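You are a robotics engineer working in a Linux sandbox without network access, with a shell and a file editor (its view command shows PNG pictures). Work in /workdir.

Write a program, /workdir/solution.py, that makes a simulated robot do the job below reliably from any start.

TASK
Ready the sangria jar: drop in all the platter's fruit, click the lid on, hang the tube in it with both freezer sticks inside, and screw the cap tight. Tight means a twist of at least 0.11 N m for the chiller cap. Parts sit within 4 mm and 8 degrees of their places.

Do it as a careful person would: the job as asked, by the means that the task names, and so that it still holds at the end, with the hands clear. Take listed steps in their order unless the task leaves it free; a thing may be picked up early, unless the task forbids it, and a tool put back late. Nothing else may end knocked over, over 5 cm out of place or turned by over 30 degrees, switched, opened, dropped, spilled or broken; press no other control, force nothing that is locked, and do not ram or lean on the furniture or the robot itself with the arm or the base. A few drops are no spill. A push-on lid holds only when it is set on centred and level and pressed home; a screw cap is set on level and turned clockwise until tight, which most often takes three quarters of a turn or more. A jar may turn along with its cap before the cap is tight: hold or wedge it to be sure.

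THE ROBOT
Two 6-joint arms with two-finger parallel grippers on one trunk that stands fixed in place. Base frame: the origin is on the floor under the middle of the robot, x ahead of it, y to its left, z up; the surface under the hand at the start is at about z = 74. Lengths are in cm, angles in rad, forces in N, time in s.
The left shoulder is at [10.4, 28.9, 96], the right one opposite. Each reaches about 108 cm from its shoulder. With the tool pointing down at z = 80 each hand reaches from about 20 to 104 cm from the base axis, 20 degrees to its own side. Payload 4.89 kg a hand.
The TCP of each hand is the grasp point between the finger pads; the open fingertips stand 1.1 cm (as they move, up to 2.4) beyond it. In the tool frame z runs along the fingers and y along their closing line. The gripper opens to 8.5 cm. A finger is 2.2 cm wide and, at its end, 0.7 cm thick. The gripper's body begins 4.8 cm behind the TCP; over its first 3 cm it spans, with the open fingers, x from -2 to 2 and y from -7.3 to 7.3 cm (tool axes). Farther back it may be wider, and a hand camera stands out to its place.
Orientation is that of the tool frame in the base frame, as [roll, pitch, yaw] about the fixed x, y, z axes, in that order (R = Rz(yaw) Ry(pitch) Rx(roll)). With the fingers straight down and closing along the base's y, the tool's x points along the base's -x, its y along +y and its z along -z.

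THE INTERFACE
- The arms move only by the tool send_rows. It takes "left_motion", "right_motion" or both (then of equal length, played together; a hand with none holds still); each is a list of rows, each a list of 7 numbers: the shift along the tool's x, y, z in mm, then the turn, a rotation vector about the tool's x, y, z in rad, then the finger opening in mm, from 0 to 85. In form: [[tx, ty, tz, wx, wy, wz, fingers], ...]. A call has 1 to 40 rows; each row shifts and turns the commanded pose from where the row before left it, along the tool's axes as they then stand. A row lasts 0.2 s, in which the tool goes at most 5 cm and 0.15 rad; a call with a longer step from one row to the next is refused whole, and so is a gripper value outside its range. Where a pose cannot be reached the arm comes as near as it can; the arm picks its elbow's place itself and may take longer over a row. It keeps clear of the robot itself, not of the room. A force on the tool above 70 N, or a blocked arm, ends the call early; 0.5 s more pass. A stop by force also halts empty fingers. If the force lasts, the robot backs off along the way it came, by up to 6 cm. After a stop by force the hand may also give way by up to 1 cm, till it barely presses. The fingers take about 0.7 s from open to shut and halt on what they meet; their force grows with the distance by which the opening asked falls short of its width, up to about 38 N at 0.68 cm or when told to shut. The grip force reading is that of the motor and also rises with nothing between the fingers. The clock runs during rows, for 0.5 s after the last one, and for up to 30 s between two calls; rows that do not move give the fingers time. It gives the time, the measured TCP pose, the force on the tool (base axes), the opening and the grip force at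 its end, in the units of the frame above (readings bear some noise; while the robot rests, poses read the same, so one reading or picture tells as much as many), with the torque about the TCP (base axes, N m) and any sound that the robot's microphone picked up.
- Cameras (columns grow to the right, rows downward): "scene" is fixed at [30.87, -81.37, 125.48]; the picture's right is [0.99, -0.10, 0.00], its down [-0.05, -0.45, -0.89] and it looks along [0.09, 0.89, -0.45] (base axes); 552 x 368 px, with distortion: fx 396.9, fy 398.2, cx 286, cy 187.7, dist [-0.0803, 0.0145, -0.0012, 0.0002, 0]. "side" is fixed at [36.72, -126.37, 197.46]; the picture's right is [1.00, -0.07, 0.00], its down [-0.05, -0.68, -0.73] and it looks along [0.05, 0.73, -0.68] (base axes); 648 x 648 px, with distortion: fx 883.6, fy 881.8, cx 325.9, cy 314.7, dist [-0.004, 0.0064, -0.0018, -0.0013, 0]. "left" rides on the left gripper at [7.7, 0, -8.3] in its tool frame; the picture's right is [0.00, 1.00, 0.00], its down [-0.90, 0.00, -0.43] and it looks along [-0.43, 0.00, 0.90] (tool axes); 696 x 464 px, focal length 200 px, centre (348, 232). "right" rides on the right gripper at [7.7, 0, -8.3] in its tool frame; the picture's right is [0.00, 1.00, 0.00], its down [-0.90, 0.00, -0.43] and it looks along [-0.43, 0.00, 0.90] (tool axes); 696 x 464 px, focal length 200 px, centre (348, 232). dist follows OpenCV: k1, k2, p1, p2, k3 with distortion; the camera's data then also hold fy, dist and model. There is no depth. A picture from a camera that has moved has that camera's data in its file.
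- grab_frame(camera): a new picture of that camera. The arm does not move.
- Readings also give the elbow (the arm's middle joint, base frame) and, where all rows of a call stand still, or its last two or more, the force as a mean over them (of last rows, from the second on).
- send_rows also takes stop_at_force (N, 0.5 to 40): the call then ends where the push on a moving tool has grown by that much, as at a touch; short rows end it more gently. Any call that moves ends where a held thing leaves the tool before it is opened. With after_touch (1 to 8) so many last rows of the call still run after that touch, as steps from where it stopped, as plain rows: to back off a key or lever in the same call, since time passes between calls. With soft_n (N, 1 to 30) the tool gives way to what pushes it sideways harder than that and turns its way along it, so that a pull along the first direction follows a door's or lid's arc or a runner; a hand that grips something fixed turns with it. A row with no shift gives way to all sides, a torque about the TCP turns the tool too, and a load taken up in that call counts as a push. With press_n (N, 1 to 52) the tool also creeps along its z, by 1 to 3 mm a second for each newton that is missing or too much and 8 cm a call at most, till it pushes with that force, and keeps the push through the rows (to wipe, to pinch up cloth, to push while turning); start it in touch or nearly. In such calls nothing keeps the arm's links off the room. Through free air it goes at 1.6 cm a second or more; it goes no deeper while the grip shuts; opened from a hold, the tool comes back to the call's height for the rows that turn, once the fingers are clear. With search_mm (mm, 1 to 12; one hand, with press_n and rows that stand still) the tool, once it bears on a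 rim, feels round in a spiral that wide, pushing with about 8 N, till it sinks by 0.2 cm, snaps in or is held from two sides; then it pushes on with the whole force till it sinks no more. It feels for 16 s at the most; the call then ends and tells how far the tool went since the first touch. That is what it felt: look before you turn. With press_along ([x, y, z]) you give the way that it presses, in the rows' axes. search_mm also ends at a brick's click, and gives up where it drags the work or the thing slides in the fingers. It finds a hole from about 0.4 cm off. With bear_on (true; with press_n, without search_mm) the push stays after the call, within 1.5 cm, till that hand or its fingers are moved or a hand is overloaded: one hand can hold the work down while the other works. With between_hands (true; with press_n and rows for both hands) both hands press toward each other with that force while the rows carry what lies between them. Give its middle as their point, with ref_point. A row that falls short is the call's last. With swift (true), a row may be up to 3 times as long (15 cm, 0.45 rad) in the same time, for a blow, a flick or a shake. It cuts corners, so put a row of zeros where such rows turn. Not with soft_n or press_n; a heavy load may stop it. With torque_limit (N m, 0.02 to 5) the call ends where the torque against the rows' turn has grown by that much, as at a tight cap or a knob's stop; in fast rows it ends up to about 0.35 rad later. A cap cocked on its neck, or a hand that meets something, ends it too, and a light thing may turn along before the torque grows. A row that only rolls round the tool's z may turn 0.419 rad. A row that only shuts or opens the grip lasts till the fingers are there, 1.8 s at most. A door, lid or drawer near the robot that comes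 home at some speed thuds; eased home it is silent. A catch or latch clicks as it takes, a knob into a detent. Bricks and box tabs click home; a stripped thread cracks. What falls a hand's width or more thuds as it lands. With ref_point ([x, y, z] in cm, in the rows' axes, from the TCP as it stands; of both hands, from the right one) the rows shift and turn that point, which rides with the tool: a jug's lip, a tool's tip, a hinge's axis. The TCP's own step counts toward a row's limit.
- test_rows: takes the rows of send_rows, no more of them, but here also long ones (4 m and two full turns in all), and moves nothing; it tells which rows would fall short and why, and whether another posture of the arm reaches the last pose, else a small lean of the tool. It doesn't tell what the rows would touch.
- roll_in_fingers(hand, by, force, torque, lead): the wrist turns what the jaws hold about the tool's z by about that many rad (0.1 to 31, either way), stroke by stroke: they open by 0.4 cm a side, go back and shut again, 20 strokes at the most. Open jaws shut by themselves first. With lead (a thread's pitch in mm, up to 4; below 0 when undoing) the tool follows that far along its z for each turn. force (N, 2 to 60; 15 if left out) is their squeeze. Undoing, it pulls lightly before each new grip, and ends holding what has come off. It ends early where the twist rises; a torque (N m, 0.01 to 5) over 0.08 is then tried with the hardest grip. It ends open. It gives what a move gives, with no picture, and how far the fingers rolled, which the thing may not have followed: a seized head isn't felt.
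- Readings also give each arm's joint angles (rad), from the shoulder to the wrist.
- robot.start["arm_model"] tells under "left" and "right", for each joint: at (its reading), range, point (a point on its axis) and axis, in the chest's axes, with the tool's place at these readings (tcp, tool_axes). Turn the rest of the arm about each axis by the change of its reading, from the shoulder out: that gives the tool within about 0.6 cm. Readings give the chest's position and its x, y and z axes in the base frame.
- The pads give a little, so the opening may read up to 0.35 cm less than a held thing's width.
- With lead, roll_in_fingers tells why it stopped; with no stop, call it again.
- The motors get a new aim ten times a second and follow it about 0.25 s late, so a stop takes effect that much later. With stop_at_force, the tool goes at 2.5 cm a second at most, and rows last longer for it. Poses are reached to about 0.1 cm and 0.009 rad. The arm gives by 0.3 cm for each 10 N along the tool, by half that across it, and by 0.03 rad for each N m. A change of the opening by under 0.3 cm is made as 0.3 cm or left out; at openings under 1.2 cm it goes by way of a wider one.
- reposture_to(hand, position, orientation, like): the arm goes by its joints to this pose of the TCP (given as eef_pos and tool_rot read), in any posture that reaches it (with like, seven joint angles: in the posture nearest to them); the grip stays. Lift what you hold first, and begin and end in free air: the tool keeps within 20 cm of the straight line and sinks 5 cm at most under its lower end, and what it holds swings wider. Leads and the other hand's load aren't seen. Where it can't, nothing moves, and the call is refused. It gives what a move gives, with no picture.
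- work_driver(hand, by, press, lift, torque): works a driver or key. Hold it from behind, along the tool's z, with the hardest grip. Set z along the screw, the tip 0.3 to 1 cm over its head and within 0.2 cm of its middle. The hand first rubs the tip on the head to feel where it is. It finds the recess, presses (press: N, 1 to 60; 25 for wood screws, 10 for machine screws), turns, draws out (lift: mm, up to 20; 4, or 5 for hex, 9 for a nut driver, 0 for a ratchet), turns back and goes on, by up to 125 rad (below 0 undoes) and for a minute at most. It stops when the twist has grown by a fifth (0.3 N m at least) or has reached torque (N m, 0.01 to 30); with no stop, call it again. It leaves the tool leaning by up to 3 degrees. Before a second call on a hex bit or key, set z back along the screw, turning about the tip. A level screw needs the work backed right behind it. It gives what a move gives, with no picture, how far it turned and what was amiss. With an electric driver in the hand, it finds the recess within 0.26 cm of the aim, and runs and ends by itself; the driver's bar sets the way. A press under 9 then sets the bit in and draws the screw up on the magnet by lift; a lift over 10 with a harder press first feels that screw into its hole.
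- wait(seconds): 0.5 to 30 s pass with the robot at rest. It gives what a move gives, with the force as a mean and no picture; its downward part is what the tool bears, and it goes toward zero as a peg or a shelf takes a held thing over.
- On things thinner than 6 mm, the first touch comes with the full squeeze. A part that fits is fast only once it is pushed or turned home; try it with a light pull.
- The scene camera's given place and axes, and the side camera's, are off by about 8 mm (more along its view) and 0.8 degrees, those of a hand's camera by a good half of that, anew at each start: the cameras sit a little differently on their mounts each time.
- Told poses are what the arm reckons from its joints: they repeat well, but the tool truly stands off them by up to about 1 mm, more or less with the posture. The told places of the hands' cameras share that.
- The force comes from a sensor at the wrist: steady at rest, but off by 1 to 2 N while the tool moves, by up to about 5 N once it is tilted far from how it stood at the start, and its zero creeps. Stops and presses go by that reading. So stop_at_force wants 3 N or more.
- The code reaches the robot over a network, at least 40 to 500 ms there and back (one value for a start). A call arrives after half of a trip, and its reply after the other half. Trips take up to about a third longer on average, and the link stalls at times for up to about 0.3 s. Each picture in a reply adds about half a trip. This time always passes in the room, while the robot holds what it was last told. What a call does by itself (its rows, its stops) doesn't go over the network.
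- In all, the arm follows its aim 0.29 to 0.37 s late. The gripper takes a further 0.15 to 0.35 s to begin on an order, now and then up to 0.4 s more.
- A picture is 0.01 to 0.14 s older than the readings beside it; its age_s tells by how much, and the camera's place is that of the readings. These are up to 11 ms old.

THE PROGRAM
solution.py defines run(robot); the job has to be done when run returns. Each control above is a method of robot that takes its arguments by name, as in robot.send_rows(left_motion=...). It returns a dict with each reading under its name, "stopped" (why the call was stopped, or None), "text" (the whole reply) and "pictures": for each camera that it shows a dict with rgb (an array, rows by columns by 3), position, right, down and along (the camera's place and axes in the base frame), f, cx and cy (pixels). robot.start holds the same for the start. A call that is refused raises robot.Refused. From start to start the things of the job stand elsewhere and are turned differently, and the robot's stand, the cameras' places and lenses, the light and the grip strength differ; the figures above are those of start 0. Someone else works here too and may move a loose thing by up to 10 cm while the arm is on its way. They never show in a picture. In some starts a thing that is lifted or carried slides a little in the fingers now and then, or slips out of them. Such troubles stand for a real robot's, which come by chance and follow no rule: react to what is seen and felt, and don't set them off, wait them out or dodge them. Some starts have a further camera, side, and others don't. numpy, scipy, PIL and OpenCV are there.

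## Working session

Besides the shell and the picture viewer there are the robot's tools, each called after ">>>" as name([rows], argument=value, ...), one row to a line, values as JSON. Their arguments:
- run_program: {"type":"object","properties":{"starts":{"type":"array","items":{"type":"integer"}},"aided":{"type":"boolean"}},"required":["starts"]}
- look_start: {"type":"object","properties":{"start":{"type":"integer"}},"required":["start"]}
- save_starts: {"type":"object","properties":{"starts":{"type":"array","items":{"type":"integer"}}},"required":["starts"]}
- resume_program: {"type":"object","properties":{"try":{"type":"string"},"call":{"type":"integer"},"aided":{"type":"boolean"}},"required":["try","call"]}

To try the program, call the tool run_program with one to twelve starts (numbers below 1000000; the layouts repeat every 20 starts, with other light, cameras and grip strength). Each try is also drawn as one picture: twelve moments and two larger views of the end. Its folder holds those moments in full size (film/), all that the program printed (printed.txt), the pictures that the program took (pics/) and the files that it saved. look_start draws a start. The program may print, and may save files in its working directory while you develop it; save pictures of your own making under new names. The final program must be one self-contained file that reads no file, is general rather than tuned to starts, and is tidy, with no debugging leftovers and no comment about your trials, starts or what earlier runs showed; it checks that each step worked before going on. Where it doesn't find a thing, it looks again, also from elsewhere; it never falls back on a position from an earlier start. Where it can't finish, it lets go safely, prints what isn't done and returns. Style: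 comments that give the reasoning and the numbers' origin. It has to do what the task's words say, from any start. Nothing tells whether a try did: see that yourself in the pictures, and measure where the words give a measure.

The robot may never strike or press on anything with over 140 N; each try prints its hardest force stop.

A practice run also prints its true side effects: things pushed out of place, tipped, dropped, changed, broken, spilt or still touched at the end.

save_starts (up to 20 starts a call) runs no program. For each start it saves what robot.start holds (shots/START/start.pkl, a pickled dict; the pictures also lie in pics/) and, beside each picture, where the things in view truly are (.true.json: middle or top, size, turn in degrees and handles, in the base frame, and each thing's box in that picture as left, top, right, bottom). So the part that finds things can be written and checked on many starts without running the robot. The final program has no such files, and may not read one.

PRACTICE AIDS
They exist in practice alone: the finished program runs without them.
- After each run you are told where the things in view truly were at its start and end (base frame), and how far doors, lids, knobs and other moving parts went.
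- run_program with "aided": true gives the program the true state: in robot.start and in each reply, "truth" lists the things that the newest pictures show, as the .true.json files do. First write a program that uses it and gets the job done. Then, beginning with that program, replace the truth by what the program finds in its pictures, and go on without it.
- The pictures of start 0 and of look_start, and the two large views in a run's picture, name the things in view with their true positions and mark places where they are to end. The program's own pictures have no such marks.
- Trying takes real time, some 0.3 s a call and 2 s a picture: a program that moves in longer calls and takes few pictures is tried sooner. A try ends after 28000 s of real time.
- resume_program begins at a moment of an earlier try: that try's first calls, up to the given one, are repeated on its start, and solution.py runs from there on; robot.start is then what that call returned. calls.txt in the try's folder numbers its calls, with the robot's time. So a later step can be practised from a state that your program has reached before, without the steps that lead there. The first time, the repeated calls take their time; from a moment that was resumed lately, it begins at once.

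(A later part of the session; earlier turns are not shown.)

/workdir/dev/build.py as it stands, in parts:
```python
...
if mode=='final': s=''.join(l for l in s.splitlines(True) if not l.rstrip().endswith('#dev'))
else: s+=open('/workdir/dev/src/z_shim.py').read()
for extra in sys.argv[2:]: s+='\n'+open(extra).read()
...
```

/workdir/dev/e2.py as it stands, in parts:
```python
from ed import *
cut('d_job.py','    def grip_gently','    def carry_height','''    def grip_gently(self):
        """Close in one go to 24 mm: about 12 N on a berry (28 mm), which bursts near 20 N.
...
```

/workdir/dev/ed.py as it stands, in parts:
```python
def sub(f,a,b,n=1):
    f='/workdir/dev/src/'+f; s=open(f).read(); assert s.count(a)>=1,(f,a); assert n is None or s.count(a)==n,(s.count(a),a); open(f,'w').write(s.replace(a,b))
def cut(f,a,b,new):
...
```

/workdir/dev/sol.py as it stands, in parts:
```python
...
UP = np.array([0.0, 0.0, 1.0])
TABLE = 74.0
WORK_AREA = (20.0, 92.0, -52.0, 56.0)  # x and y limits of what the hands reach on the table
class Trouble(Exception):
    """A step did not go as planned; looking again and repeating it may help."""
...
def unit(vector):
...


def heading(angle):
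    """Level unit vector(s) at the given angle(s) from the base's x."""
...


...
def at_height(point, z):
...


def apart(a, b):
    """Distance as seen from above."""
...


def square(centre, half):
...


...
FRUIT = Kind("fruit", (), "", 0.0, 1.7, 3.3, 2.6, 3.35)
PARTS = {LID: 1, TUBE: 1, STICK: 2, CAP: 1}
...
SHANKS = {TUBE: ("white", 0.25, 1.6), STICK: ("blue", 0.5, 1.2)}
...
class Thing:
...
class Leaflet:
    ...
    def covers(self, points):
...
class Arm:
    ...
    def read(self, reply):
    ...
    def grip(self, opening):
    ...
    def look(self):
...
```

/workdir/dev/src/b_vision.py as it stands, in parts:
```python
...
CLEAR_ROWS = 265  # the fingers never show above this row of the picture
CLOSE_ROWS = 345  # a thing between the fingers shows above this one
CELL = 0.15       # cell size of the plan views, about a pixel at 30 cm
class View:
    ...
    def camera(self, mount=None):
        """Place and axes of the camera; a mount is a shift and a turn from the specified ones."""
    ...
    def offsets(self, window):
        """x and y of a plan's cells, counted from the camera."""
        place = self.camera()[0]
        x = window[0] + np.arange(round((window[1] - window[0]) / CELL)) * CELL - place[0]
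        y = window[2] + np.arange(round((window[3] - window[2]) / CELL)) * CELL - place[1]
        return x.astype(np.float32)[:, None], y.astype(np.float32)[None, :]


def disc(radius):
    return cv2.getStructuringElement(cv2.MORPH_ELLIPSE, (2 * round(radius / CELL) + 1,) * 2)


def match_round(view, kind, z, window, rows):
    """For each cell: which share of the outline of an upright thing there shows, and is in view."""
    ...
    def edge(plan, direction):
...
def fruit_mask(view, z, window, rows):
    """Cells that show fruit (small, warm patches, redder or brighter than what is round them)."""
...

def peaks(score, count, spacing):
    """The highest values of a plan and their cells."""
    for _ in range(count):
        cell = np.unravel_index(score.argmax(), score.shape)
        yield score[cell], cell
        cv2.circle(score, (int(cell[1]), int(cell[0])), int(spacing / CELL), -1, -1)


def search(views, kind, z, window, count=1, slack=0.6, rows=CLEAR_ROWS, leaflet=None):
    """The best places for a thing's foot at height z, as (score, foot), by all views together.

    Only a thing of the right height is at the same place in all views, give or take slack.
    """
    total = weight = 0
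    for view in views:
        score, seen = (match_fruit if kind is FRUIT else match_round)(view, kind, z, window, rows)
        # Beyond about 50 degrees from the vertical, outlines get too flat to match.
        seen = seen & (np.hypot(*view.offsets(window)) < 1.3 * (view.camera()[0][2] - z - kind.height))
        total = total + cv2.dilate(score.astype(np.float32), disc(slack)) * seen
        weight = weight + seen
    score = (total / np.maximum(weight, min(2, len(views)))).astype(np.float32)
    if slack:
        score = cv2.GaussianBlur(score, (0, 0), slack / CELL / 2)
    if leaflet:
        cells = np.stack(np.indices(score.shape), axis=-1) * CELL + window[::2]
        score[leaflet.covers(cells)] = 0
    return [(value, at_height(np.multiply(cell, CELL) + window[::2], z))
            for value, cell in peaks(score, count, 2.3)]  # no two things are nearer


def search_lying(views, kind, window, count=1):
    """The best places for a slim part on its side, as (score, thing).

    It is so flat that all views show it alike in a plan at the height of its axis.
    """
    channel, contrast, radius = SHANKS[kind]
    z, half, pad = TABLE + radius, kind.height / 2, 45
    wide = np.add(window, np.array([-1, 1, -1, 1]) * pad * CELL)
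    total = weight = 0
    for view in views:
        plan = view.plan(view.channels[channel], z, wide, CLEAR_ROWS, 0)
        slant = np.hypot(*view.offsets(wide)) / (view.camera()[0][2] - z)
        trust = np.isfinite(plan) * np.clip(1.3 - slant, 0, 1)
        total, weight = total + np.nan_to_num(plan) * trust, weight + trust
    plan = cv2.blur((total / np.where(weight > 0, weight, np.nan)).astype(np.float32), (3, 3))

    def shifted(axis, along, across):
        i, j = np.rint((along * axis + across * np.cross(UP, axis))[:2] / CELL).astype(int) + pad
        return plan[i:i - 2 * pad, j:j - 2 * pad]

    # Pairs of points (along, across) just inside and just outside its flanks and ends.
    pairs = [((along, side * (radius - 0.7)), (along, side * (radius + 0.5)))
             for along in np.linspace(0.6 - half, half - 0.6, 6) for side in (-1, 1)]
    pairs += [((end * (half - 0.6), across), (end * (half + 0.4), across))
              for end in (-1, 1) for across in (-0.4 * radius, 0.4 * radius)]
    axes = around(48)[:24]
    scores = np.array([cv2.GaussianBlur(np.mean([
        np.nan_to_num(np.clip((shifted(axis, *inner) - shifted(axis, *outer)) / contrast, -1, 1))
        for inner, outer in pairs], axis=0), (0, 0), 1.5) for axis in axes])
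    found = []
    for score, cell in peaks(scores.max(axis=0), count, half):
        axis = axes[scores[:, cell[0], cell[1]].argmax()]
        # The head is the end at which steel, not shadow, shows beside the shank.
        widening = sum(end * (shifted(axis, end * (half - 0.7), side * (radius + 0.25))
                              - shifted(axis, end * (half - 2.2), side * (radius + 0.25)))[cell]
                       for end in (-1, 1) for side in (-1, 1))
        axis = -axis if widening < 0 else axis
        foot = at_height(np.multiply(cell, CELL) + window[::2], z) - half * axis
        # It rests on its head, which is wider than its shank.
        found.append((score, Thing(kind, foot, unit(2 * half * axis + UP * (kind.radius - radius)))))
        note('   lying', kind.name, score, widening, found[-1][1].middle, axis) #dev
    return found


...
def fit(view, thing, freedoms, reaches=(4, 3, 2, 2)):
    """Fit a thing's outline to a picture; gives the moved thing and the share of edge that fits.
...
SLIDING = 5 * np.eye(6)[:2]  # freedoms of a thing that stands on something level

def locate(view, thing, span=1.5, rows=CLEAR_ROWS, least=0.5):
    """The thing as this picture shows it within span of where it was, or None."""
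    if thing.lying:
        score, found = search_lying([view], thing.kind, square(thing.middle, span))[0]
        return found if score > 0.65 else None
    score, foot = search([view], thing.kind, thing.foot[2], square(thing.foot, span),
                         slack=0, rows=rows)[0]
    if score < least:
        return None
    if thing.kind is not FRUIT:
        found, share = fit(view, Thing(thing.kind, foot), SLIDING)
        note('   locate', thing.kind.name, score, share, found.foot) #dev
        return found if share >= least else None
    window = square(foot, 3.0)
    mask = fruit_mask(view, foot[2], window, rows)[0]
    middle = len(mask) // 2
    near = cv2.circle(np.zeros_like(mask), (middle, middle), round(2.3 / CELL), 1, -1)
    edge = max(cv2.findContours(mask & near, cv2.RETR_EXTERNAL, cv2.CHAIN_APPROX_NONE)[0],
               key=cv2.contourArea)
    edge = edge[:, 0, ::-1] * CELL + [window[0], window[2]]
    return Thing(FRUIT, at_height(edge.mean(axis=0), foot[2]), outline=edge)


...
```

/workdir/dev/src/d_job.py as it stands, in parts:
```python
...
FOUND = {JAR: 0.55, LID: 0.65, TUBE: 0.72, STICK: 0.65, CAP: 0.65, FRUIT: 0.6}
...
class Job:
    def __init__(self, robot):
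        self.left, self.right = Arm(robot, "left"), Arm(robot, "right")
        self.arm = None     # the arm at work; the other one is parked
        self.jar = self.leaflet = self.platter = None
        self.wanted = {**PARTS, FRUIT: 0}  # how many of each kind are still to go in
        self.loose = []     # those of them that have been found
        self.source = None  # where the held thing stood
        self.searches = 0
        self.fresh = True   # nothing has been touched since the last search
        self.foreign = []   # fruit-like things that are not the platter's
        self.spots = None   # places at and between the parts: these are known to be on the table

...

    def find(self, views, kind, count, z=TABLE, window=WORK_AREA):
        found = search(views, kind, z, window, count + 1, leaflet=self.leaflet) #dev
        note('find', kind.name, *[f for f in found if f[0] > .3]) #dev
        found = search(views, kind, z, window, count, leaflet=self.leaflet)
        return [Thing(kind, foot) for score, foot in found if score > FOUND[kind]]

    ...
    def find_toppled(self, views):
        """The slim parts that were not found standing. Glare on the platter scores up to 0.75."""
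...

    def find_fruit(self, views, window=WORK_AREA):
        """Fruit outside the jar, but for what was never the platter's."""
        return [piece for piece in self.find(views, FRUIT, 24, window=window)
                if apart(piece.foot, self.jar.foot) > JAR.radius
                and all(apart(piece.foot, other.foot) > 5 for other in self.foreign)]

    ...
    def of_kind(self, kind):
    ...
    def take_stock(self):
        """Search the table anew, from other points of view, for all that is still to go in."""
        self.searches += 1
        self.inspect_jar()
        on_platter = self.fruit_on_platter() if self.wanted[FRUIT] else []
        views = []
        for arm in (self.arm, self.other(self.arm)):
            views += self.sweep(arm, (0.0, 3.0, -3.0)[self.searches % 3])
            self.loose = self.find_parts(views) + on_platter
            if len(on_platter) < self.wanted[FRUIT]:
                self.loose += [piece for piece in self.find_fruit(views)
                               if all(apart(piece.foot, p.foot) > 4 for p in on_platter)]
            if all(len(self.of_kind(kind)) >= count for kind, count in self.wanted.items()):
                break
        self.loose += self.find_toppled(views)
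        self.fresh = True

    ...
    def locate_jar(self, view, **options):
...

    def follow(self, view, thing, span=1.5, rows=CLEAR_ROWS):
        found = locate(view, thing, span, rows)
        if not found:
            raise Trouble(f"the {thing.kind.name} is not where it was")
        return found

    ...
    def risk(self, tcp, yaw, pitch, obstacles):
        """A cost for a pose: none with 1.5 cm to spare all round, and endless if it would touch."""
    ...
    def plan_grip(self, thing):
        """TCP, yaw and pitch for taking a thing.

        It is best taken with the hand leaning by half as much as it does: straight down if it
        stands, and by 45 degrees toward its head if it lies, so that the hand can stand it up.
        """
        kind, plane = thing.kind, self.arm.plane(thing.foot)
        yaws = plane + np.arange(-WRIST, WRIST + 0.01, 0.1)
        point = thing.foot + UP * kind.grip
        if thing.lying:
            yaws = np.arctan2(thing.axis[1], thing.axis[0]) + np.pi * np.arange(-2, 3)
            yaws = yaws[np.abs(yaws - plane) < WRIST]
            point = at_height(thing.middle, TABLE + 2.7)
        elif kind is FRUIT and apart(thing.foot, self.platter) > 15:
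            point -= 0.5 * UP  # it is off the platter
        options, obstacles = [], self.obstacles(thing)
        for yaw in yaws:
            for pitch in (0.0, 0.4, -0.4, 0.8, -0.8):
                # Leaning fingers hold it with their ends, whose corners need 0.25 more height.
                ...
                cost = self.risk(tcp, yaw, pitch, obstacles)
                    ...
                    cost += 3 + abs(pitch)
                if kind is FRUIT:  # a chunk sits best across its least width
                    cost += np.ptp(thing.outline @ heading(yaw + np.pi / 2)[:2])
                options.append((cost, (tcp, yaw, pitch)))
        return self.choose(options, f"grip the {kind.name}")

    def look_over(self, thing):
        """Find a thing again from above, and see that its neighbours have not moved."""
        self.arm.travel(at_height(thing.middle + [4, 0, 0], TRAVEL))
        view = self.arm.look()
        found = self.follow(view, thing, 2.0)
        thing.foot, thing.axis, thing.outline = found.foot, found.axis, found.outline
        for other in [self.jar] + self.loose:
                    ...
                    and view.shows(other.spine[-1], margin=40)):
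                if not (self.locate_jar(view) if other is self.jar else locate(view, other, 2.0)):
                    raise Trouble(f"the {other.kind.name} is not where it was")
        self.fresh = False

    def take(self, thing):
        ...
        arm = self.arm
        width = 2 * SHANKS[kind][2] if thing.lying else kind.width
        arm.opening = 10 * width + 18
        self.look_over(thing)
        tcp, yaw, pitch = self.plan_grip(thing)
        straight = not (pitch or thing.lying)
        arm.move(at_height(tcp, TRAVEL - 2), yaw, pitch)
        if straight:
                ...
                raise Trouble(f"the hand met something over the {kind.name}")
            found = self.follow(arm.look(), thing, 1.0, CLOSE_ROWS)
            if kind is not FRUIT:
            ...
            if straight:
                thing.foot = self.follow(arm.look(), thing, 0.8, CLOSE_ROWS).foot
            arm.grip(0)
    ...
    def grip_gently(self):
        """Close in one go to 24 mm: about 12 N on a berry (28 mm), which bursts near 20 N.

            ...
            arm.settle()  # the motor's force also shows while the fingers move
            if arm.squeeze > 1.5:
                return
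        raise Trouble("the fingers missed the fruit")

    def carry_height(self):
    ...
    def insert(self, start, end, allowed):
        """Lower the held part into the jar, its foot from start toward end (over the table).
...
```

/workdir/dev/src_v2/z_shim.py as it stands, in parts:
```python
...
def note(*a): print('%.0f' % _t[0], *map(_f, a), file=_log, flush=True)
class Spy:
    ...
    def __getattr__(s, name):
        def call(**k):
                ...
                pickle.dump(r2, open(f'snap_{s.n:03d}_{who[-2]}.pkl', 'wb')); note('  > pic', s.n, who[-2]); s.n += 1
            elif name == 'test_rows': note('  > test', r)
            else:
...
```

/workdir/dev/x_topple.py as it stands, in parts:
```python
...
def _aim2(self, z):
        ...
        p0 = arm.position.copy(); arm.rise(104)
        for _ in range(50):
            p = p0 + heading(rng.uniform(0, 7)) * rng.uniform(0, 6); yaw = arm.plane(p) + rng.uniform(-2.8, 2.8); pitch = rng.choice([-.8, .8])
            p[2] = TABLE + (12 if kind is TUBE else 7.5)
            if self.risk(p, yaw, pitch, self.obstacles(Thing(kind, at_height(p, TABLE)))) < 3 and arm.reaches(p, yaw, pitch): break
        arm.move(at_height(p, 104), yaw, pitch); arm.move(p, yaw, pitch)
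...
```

```bash
cd /workdir; for s in 0 1 2; do echo == $s; grep -v "  > \|locate\|find \|calib\|leaflet" runs/025_start$s/log.txt | cut -c1-160 | head -52; done
```

```text
== 0
114 chosen grip the lid 0.00 ([49.89 -6.34 77.8 ] 0.04 0.00)
136 in hand lid 0.75 [ 0.02 -0.01 -0.02] [-0.64 -0.    0.  ]
142 insert lid True 17.32 [0.3, 0.1, 0.5]
144 lid press snap 90.87
148 lid pull -6.60 90.87
161 chosen grip the tube 0.00 ([55.93  6.22 85.3 ] 0.00 0.00)
183 INJECT tube [54.32  1.8  86.  ] -1.54 -0.80
188 PRINT trying again: injected
235    lying tube 0.81 -0.06 [53.75  2.31 75.85] [-0. -1. -0.]
235    lying tube 0.78 -0.05 [ 65.9  -26.04  75.85] [-0. -1. -0.]
235    lying tube 0.67 0.15 [ 69.81 -30.4   75.85] [-0.97  0.26  0.  ]
235    lying tube 0.65 -0.42 [44.31 16.1  75.85] [-1. -0. -0.]
248    lying tube 0.86 -0.48 [53.85  2.56 75.85] [-0. -1. -0.]
248 chosen grip the tube 0.16 ([53.85  1.49 76.95] 1.57 0.80)
266 chosen put the tube down -4.99 ([47.47 -6.68 80.44] 0.09 -0.72)
285 set aside tube [46.4  -6.71 74.14] [-0.   -0.01  1.  ] 0.10
294 chosen grip the tube 0.00 ([46.41 -6.64 85.3 ] -0.04 0.00)
313 in hand tube 0.99 [ 0.15 -0.01  0.01] [-0.85  0.    0.  ]
324 insert tube True 11.25 [-0.1, -0.1, 1.1]
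333 chosen grip the freezer stick 0.10 ([ 46.08 -35.62  79.6 ] -0.99 0.00)
356 INJECT freezer stick [ 45.83 -34.5   81.5 ] -0.45 0.80
361 PRINT trying again: injected
406    lying freezer stick 0.99 -0.02 [ 44.9  -34.45  75.2 ] [ 0.87 -0.5  -0.  ]
406    lying freezer stick 0.77 -0.14 [ 54.2  -23.65  75.2 ] [-0. -1. -0.]
406    lying freezer stick 0.47 -0.75 [ 42.8  -33.25  75.2 ] [ 0.71 -0.71 -0.  ]
406    lying freezer stick 0.47 0.83 [ 47.   -35.65  75.2 ] [-0.71  0.71  0.  ]
417 chosen grip the freezer stick 0.00 ([ 54.27 -23.08  79.6 ] 0.00 0.00)
438 in hand freezer stick 0.81 [-0.05 -0.01  0.09] [-0.31  0.    0.  ]
446 insert freezer stick False 19.20 [0.0, -0.4, -0.6]
450 bore 2 0.16 0.62
454    lying freezer stick 0.99 -0.06 [ 45.   -34.35  75.2 ] [ 0.92 -0.38 -0.  ]
454 chosen grip the freezer stick 0.94 ([ 45.99 -34.76  76.95] -0.39 -0.80)
470 chosen put the freezer stick down -4.98 ([ 49.27 -14.27  77.52] -0.22 0.77)
487 set aside freezer stick [ 51.06 -14.8   74.08] [0.   0.01 1.  ] 1.30
493 chosen grip the freezer stick 0.00 ([ 51.15 -14.75  79.6 ] -0.02 0.00)
514 in hand freezer stick 0.76 [-0.03  0.01  0.07] [-0.33  0.   -0.  ]
522 insert freezer stick False 19.20 [-0.2, -0.1, -0.4]
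526 bore 1 0.46 1.76
529 chosen grip the cap 0.00 ([ 36.91 -19.85  77.4 ] -0.05 0.00)
551 in hand cap 0.70 [-0.02 -0.    0.03] [ 0.06 -0.   -0.  ]
559 insert cap True 20.02 [-0.6, 2.5, 0.5]
567 PRINT the jar is ready
== 1
114 chosen grip the lid 0.00 ([41.37  2.23 77.8 ] 0.02 0.00)
136 in hand lid 0.78 [0.   0.01 0.  ] [-0.59 -0.    0.01]
143 insert lid True 17.33 [0.3, -0.9, 0.7]
145 lid press snap 90.84
148 lid pull -6.30 90.85
158 chosen grip the tube 0.00 ([43.5  15.49 85.3 ] -0.01 0.00)
178 INJECT tube [43.39 16.69 86.  ] 0.49 -0.80
182 PRINT trying again: injected
228    lying tube 0.84 0.31 [74.75 -7.46 75.85] [0. 1. 0.]
228    lying tube 0.79 0.79 [60.65 37.09 75.85] [-0.13  0.99  0.  ]
228    lying tube 0.78 -0.83 [42.8  25.26 75.85] [-0. -1. -0.]
228    lying tube 0.76 0.06 [84.65 -9.71 75.85] [0. 1. 0.]
240    lying tube 0.50 0.76 [60.45 37.79 75.85] [0. 1. 0.]
240 PRINT trying again: the tube is not where it was
288    lying tube 0.82 0.17 [74.75 -7.31 75.85] [0. 1. 0.]
288    lying tube 0.69 nan [46.54 21.8  75.85] [0.99 0.13 0.  ]
288    lying tube 0.65 -0.11 [ 78.04 -12.1   75.85] [ 0.87 -0.5  -0.  ]
288    lying tube 0.63 0.19 [ 83.3  -10.46  75.85] [0. 1. 0.]
298 PRINT trying again: the tube is not to be seen
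328 PRINT trying again: the tube is not where it was
360 PRINT trying again: the tube is not where it was
392 PRINT trying again: the tube is not where it was
423 PRINT trying again: the tube is not where it was
456 PRINT trying again: the tube is not where it was
461 PRINT not done: the tube, the freezer sticks, setting the cap on, tightening the cap
== 2
117 chosen grip the lid 0.00 ([ 41.86 -16.53  77.8 ] -0.00 0.00)
128 PRINT trying again: the lid is not where it was
162 chosen grip the lid 0.11 ([ 38.83 -11.77  77.8 ] 0.93 0.00)
188 in hand lid 0.82 [ 0.04  0.01 -0.03] [-0.15 -0.    0.  ]
195 insert lid True 17.37 [-0.4, 0.9, 1.3]
198 lid press snap 90.95
202 lid pull -7.80 90.99
212 chosen grip the tube 0.00 ([ 27.5  -27.97  85.3 ] 0.01 0.00)
234 INJECT tube [ 31.95 -25.06  86.  ] -0.88 -0.80
238 PRINT trying again: injected
286    lying tube 0.94 -0.10 [ 31.55 -23.95  75.85] [ 0.61 -0.79 -0.  ]
286    lying tube 0.78 0.05 [ 64.4  -19.16  75.85] [0. 1. 0.]
286    lying tube 0.70 -0.76 [32.75 18.51 75.85] [-0.13 -0.99 -0.  ]
286    lying tube 0.69 0.40 [36.36 14.45 75.85] [-0.99  0.13  0.  ]
298    lying tube 0.84 -0.28 [ 31.79 -24.14  75.85] [ 0.61 -0.79 -0.  ]
298 chosen grip the tube 0.95 ([ 32.45 -24.99  76.95] -0.92 -0.80)
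316 chosen put the tube down -5.00 ([ 40.77 -16.65  80.4 ] 0.05 0.72)
334 set aside tube [ 41.75 -16.59  74.21] [-0. -0.  1.] 1.70
341 chosen grip the tube 0.00 ([ 41.63 -16.6   85.3 ] -0.00 0.00)
361 in hand tube 1.00 [-0.05 -0.01  0.04] [ 0.08 -0.   -0.  ]
373 insert tube True 11.29 [0.7, 0.5, 0.6]
382 chosen grip the freezer stick 0.00 ([ 45.13 -28.27  79.6 ] -0.00 0.00)
407 INJECT freezer stick [ 45.23 -27.9   81.5 ] -1.11 0.80
412 PRINT trying again: injected
443 chosen grip the freezer stick 0.00 ([ 44.16 -26.89  79.6 ] 0.03 0.00)
453 PRINT trying again: the freezer stick is not where it was
486 chosen grip the freezer stick 0.00 ([ 44.13 -26.86  79.6 ] 0.04 0.00)
496 PRINT trying again: the freezer stick is not where it was
528 chosen grip the freezer stick 0.00 ([ 44.14 -26.92  79.6 ] 0.03 0.00)
539 PRINT trying again: the freezer stick is not where it was
572 chosen grip the freezer stick 0.00 ([ 44.16 -26.87  79.6 ] 0.04 0.00)
582 PRINT trying again: the freezer stick is not where it was
614 chosen grip the freezer stick 0.00 ([ 44.14 -26.82  79.6 ] 0.04 0.00)
624 PRINT trying again: the freezer stick is not where it was
658 chosen grip the freezer stick 0.00 ([ 44.11 -26.85  79.6 ] 0.04 0.00)
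668 PRINT trying again: the freezer stick is not where it was
701 chosen grip the freezer stick 0.00 ([ 44.17 -26.88  79.6 ] 0.03 0.00)
711 PRINT trying again: the freezer stick is not where it was
716 PRINT not done: the freezer sticks, setting the cap on, tightening the cap
```

View /workdir/runs/025_start1/film.png

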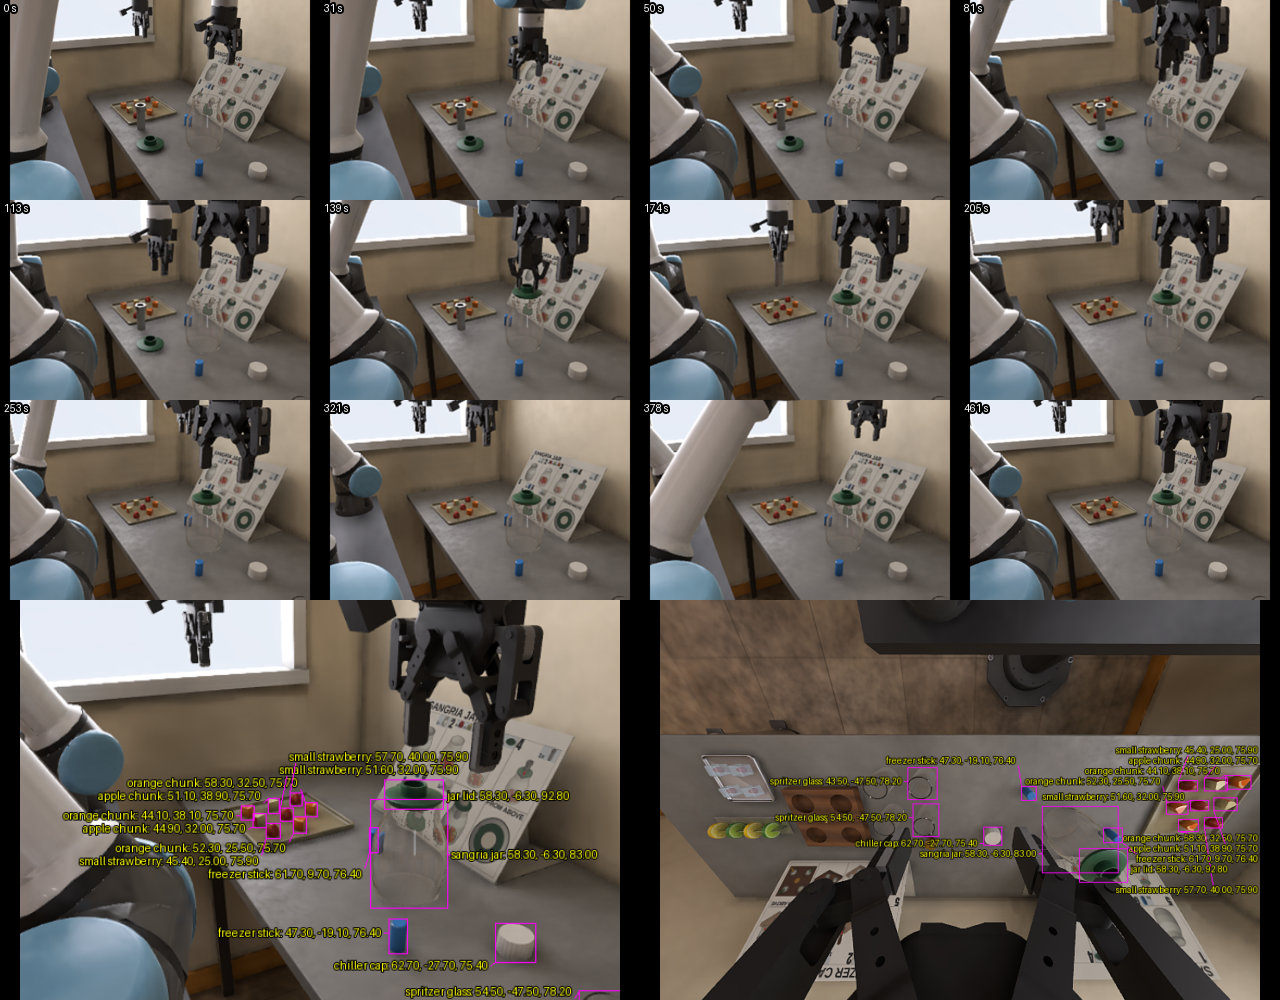

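```bash
cd /workdir; grep "find tube\|PRINT\|locate tube" runs/025_start1/log.txt | cut -c1-160 | head -30; echo; awk '$1>410 && $1<460' runs/025_start2/log.txt | grep "find fr\|locate fr\|pic" | cut -c1-160; grep "leaflet" runs/025_start1/log.txt; ls runs/025_start0 | grep look_over; ls runs/025_start2 | grep look_over;  ls runs/025_start1 | grep look_over
```

```text
22 find tube (1.00 [43.4 15.5 74. ]) (0.81 [48.2 23.9 74. ])
44    locate tube 1.00 1.00 [43.47 15.51 74.  ]
44    locate tube 1.00 1.00 [43.42 15.41 74.  ]
66 find tube (0.99 [43.85 15.35 74.  ]) (0.49 [73.4 -3.4 74. ])
89    locate tube 1.00 1.00 [44.  15.5 74. ]
89    locate tube 1.00 1.00 [43.84 15.05 74.  ]
89    locate tube 1.00 1.00 [43.9  15.34 74.  ]
89    locate tube 1.00 1.00 [43.12 15.2  74.  ]
89    locate tube 1.00 0.96 [43.97 15.26 74.  ]
89    locate tube 1.00 1.00 [43.51 15.52 74.  ]
89    locate tube 1.00 1.00 [43.55 15.44 74.  ]
89    locate tube 1.00 1.00 [43.48 15.44 74.  ]
89    locate tube 1.00 1.00 [43.49 15.49 74.  ]
89    locate tube 1.00 0.95 [43.49 15.49 74.  ]
89 find tube (1.00 [43.4 15.5 74. ]) (0.55 [48.35 24.2  74.  ])
158    locate tube 1.00 0.97 [43.5  15.49 74.  ]
165    locate tube 1.00 1.00 [43.5  15.49 74.  ]
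170    locate tube 1.00 0.86 [43.52 15.47 74.  ]
182 PRINT trying again: injected
205 find tube (0.55 [72.35 13.85 74.  ]) (0.51 [71.9  9.5 74. ])
228 find tube (0.50 [73.1  -7.75 74.  ]) (0.49 [47.75 24.2  74.  ])
240 PRINT trying again: the tube is not where it was
264 find tube (0.50 [48.35 29.9  74.  ]) (0.48 [73.55 -3.85 74.  ])
288 find tube (0.53 [53.75 29.9  74.  ]) (0.53 [49.1  24.05 74.  ])
298 PRINT trying again: the tube is not to be seen
322 find tube (0.79 [48.2  24.05 74.  ]) (0.75 [53.  29.9 74. ])
328 PRINT trying again: the tube is not where it was
353 find tube (0.74 [47.6  23.45 74.  ]) (0.69 [47.45 28.25 74.  ])
360 PRINT trying again: the tube is not where it was
385 find tube (0.77 [48.95 24.35 74.  ]) (0.72 [53.6 30.2 74. ])

417   > pic 58 inspect_jar
423   > pic 59 sweep
426   > pic 60 sweep
430   > pic 61 sweep
434   > pic 62 sweep
437   > pic 63 sweep
437 find freezer stick (1.00 [ 57.5 -30.1  74. ]) (0.70 [ 44.6  -26.95  74.  ]) (0.56 [ 45.8 -28.9  74. ])
443   > pic 64 look_over
443    locate freezer stick 0.82 0.64 [ 44.16 -26.89  74.  ]
443   > test {'stopped': None, 'text': 'every row is in reach', 'every row is in reach': '', 'truth': [{'name': 'sangria jar', 'centre': [38.1, 0.8, 83.0], 'siz
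445   > #273 pick.take.move r [44.15, -26.94, 100.0] [3.14, 0.005, -3.107] w 4.24 0.10 F [0.4, 0.6, 0.4] M 0.01  
452   > #274 pick.take.lower r [44.21, -26.9, 85.61] [3.14, 0.004, -3.107] w 4.24 0.10 F [0.2, 0.5, 0.4] M 0.01  
453   > pic 65 take
453    locate freezer stick 0.50 0.20 [ 43.09 -27.35  74.  ]
22 leaflet 1.00 Leaflet(middle=array([73.65,  9.05]), angle=np.float64(-0.0200000000000001))
89 leaflet 1.00 Leaflet(middle=array([73.8,  8.6]), angle=np.float64(-0.0200000000000001))
snap_021_look_over.pkl
snap_026_look_over.pkl
snap_040_look_over.pkl
snap_041_look_over.pkl
snap_047_look_over.pkl
snap_061_look_over.pkl
snap_067_look_over.pkl
snap_068_look_over.pkl
snap_074_look_over.pkl
snap_021_look_over.pkl
snap_029_look_over.pkl
snap_034_look_over.pkl
snap_048_look_over.pkl
snap_049_look_over.pkl
snap_055_look_over.pkl
snap_064_look_over.pkl
snap_072_look_over.pkl
snap_080_look_over.pkl
snap_088_look_over.pkl
snap_096_look_over.pkl
snap_104_look_over.pkl
snap_112_look_over.pkl
snap_021_look_over.pkl
snap_026_look_over.pkl
snap_040_look_over.pkl
snap_059_look_over.pkl
snap_066_look_over.pkl
snap_073_look_over.pkl
snap_080_look_over.pkl
snap_087_look_over.pkl
```

```bash
cd /workdir/dev; cat > /tmp/e3.py <<'E'
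import sys; sys.path.insert(0,'/workdir/dev')
from ed import *
sub('b_vision.py','''def search(views, kind, z, window, count=1, slack=0.6, rows=CLEAR_ROWS, leaflet=None):
    """The best places for a thing's foot at height z, as (score, foot), by all views together.
''','''def search(views, kind, z, window, count=1, slack=0.6, rows=CLEAR_ROWS, leaflet=None):
    """The best places for a thing with its foot at z, as (score, thing), by all views together.
''')
sub('b_vision.py','''        seen = seen & (np.hypot(*view.offsets(window)) < 1.3 * (view.camera()[0][2] - z - kind.height))
''','''        seen = seen & (view.slant(window, z + kind.height) < 1.3)
''')
sub('b_vision.py','''        slant = np.hypot(*view.offsets(wide)) / (view.camera()[0][2] - z)
        trust = np.isfinite(plan) * np.clip(1.3 - slant, 0, 1)
''','''        trust = np.isfinite(plan) * np.clip(1.3 - view.slant(wide, z), 0, 1)
''')
sub('b_vision.py','''[None, :]


def disc''','''[None, :]

    def slant(self, window, z):
        """The tangent of the angle from the vertical under which a plan's cells are seen."""
        return np.hypot(*self.offsets(window)) / (self.camera()[0][2] - z)


def disc''')
cut('b_vision.py','def peaks(','def search(','''def peaks(score, window, count, spacing, leaflet):
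    """The highest values of a plan, each with its cell and its x and y."""
    places = np.stack(np.indices(score.shape), axis=-1) * CELL + window[::2]
    if leaflet:
        score[leaflet.covers(places)] = 0
    for _ in range(count):
        cell = np.unravel_index(score.argmax(), score.shape)
        yield score[cell], cell, places[cell]
        cv2.circle(score, (int(cell[1]), int(cell[0])), int(spacing / CELL), -1, -1)


''')
cut('b_vision.py','''    if leaflet:
        cells =''','def search_lying','''    return [(value, Thing(kind, at_height(place, z)))  # no two things are nearer than 2.3
            for value, _, place in peaks(score, window, count, 2.3, leaflet)]


''')
sub('b_vision.py','def search_lying(views, kind, window, count=1):','def search_lying(views, kind, window, count=1, leaflet=None):')
sub('b_vision.py','for score, cell in peaks(scores.max(axis=0), count, half):','for score, cell, middle in peaks(scores.max(axis=0), window, count, half, leaflet):')
cut('b_vision.py','        foot = at_height(np.multiply(cell','        note(','''        # It rests on its head, which is wider than its shank.
        found.append((score, Thing(kind, at_height(middle, z) - half * axis,
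                                   unit(kind.height * axis + UP * (kind.radius - radius)))))
''')
cut('b_vision.py','def locate(view','    window = square(foot, 3.0)','''def locate(view, thing, span=1.5, rows=CLEAR_ROWS, least=0.5, may_lie=False):
    """The thing as this picture shows it within span of where it was, or None."""
    kind, z = thing.kind, TABLE if thing.lying else thing.foot[2]
    score, found = search([view], kind, z, square(thing.middle, span), slack=0, rows=rows)[0]
    if may_lie and kind in SHANKS:
        rival, toppled = search_lying([view], kind, square(thing.middle, span + 1))[0]
        if rival > max(score, 0.65):
            return toppled
    if score < least:
        return None
    if kind is not FRUIT:
        found, share = fit(view, found, SLIDING)
        note('   locate', kind.name, score, share, found.foot) #dev
        return found if share >= least else None
''')
sub('b_vision.py','''    window = square(foot, 3.0)
    mask = fruit_mask(view, foot[2], window, rows)[0]''','''    window = square(found.foot, 3.0)
    mask = fruit_mask(view, z, window, rows)[0]''')
sub('b_vision.py','at_height(edge.mean(axis=0), foot[2])','at_height(edge.mean(axis=0), z)')
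cut('d_job.py','    def find(self','    def find_fruit','''    def find(self, views, kind, count, z=TABLE, window=WORK_AREA, may_lie=False):
        """The likeliest things of a kind. Places where a closer look showed none count less."""
        found = search(views, kind, z, window, count + 3, leaflet=self.leaflet)
        if may_lie and kind in SHANKS:
            found += search_lying(views, kind, window, count + 3, self.leaflet)
        found = [(score - 0.15 * sum(other.kind is kind and apart(other.middle, thing.middle) < 3
                                     for other in self.phantoms), thing) for score, thing in found]
        note('find', kind.name, *[(s, t.middle) for s, t in found if s > .45]) #dev
        things = []
        for score, thing in sorted(found, key=lambda pair: -pair[0]):
            if score > FOUND[kind] and all(apart(thing.middle, t.middle) > 2.1 for t in things):
                things.append(thing)
        return things[:count]

    def find_parts(self, views, may_lie=False):
        return [part for kind in PARTS if self.wanted[kind]
                for part in self.find(views, kind, self.wanted[kind], may_lie=may_lie)]

''')
sub('d_job.py','self.loose = self.find_parts(views) + on_platter','self.loose = self.find_parts(views, may_lie=True) + on_platter')
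sub('d_job.py','''            if all(len(self.of_kind(kind)) >= count for kind, count in self.wanted.items()):
                break
        self.loose += self.find_toppled(views)
''','''            # Glare can look like a lying part, so for one of those the whole table is searched.
            if all(sum(not thing.lying for thing in self.of_kind(kind)) >= count
                   for kind, count in self.wanted.items()):
                break
''')
sub('d_job.py','''        self.spots = None ''','''        self.phantoms = []  # things that were not there on a closer look
        self.spots = None ''')
sub('d_job.py','''    def follow(self, view, thing, span=1.5, rows=CLEAR_ROWS):
        found = locate(view, thing, span, rows)
        if not found:
''','''    def follow(self, view, thing, span, **options):
        found = locate(view, thing, span, **options)
        if not found:
            self.phantoms.append(thing)
''')
sub('d_job.py','found = self.follow(view, thing, 2.0)','found = self.follow(view, thing, 2.0, may_lie=True)')
sub('d_job.py','''                if not (self.locate_jar(view) if other is self.jar else locate(view, other, 2.0)):
''','''                if not (self.locate_jar(view) if other is self.jar
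                        else locate(view, other, 2.0, may_lie=True)):
''')
sub('d_job.py','thing, 1.0, CLOSE_ROWS)','thing, 1.0, rows=CLOSE_ROWS)')
sub('d_job.py','thing, 0.8, CLOSE_ROWS)','thing, 0.8, rows=CLOSE_ROWS)')
sub('d_job.py','''        width = 2 * SHANKS[kind][2] if thing.lying else kind.width
        arm.opening = 10 * width + 18
        self.look_over(thing)
''','''        self.look_over(thing)
        width = 2 * SHANKS[kind][2] if thing.lying else kind.width
        arm.opening = 10 * width + 18
''')
sub('d_job.py','''        if kind is FRUIT:
            self.grip_gently()
        else:
            if straight:
                thing.foot = self.follow(arm.look(), thing, 0.8, rows=CLOSE_ROWS).foot
            arm.grip(0)
            if abs(arm.width - width) > 0.45:
                raise Trouble(f"the fingers missed the {kind.name}")
''','''        if kind is FRUIT:
            gripped = self.grip_gently()
        else:
            if straight:
                thing.foot = self.follow(arm.look(), thing, 0.8, rows=CLOSE_ROWS).foot
            arm.grip(0)
            gripped = abs(arm.width - width) < 0.45
        if not gripped:
            self.phantoms.append(thing)
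            raise Trouble(f"the fingers missed the {kind.name}")
''')
sub('d_job.py','''            if arm.squeeze > 1.5:
                return
        raise Trouble("the fingers missed the fruit")
''','''            if arm.squeeze > 1.5:
                return True
        return False
''')
sub('z_shim.py',"note('  > test', r)","note('  > test', r['text'])")
E
python /tmp/e3.py
python - <<'E'
s=open('/workdir/dev/x_topple.py').read()
s=s.replace("if self.risk(p,","if apart(p + 5 * heading(yaw) * np.sign(pitch), self.spots).min() < 7 and p[0] > self.spots[:, 0].min() + 2 and self.risk(p,")
s=s.replace("rng.uniform(0, 6)","rng.uniform(0, 9)").replace("range(50)","range(500)")
open('/workdir/dev/x_topple.py','w').write(s)
E
python build.py dev x_topple.py
```

```text
dev 1297 lines
```

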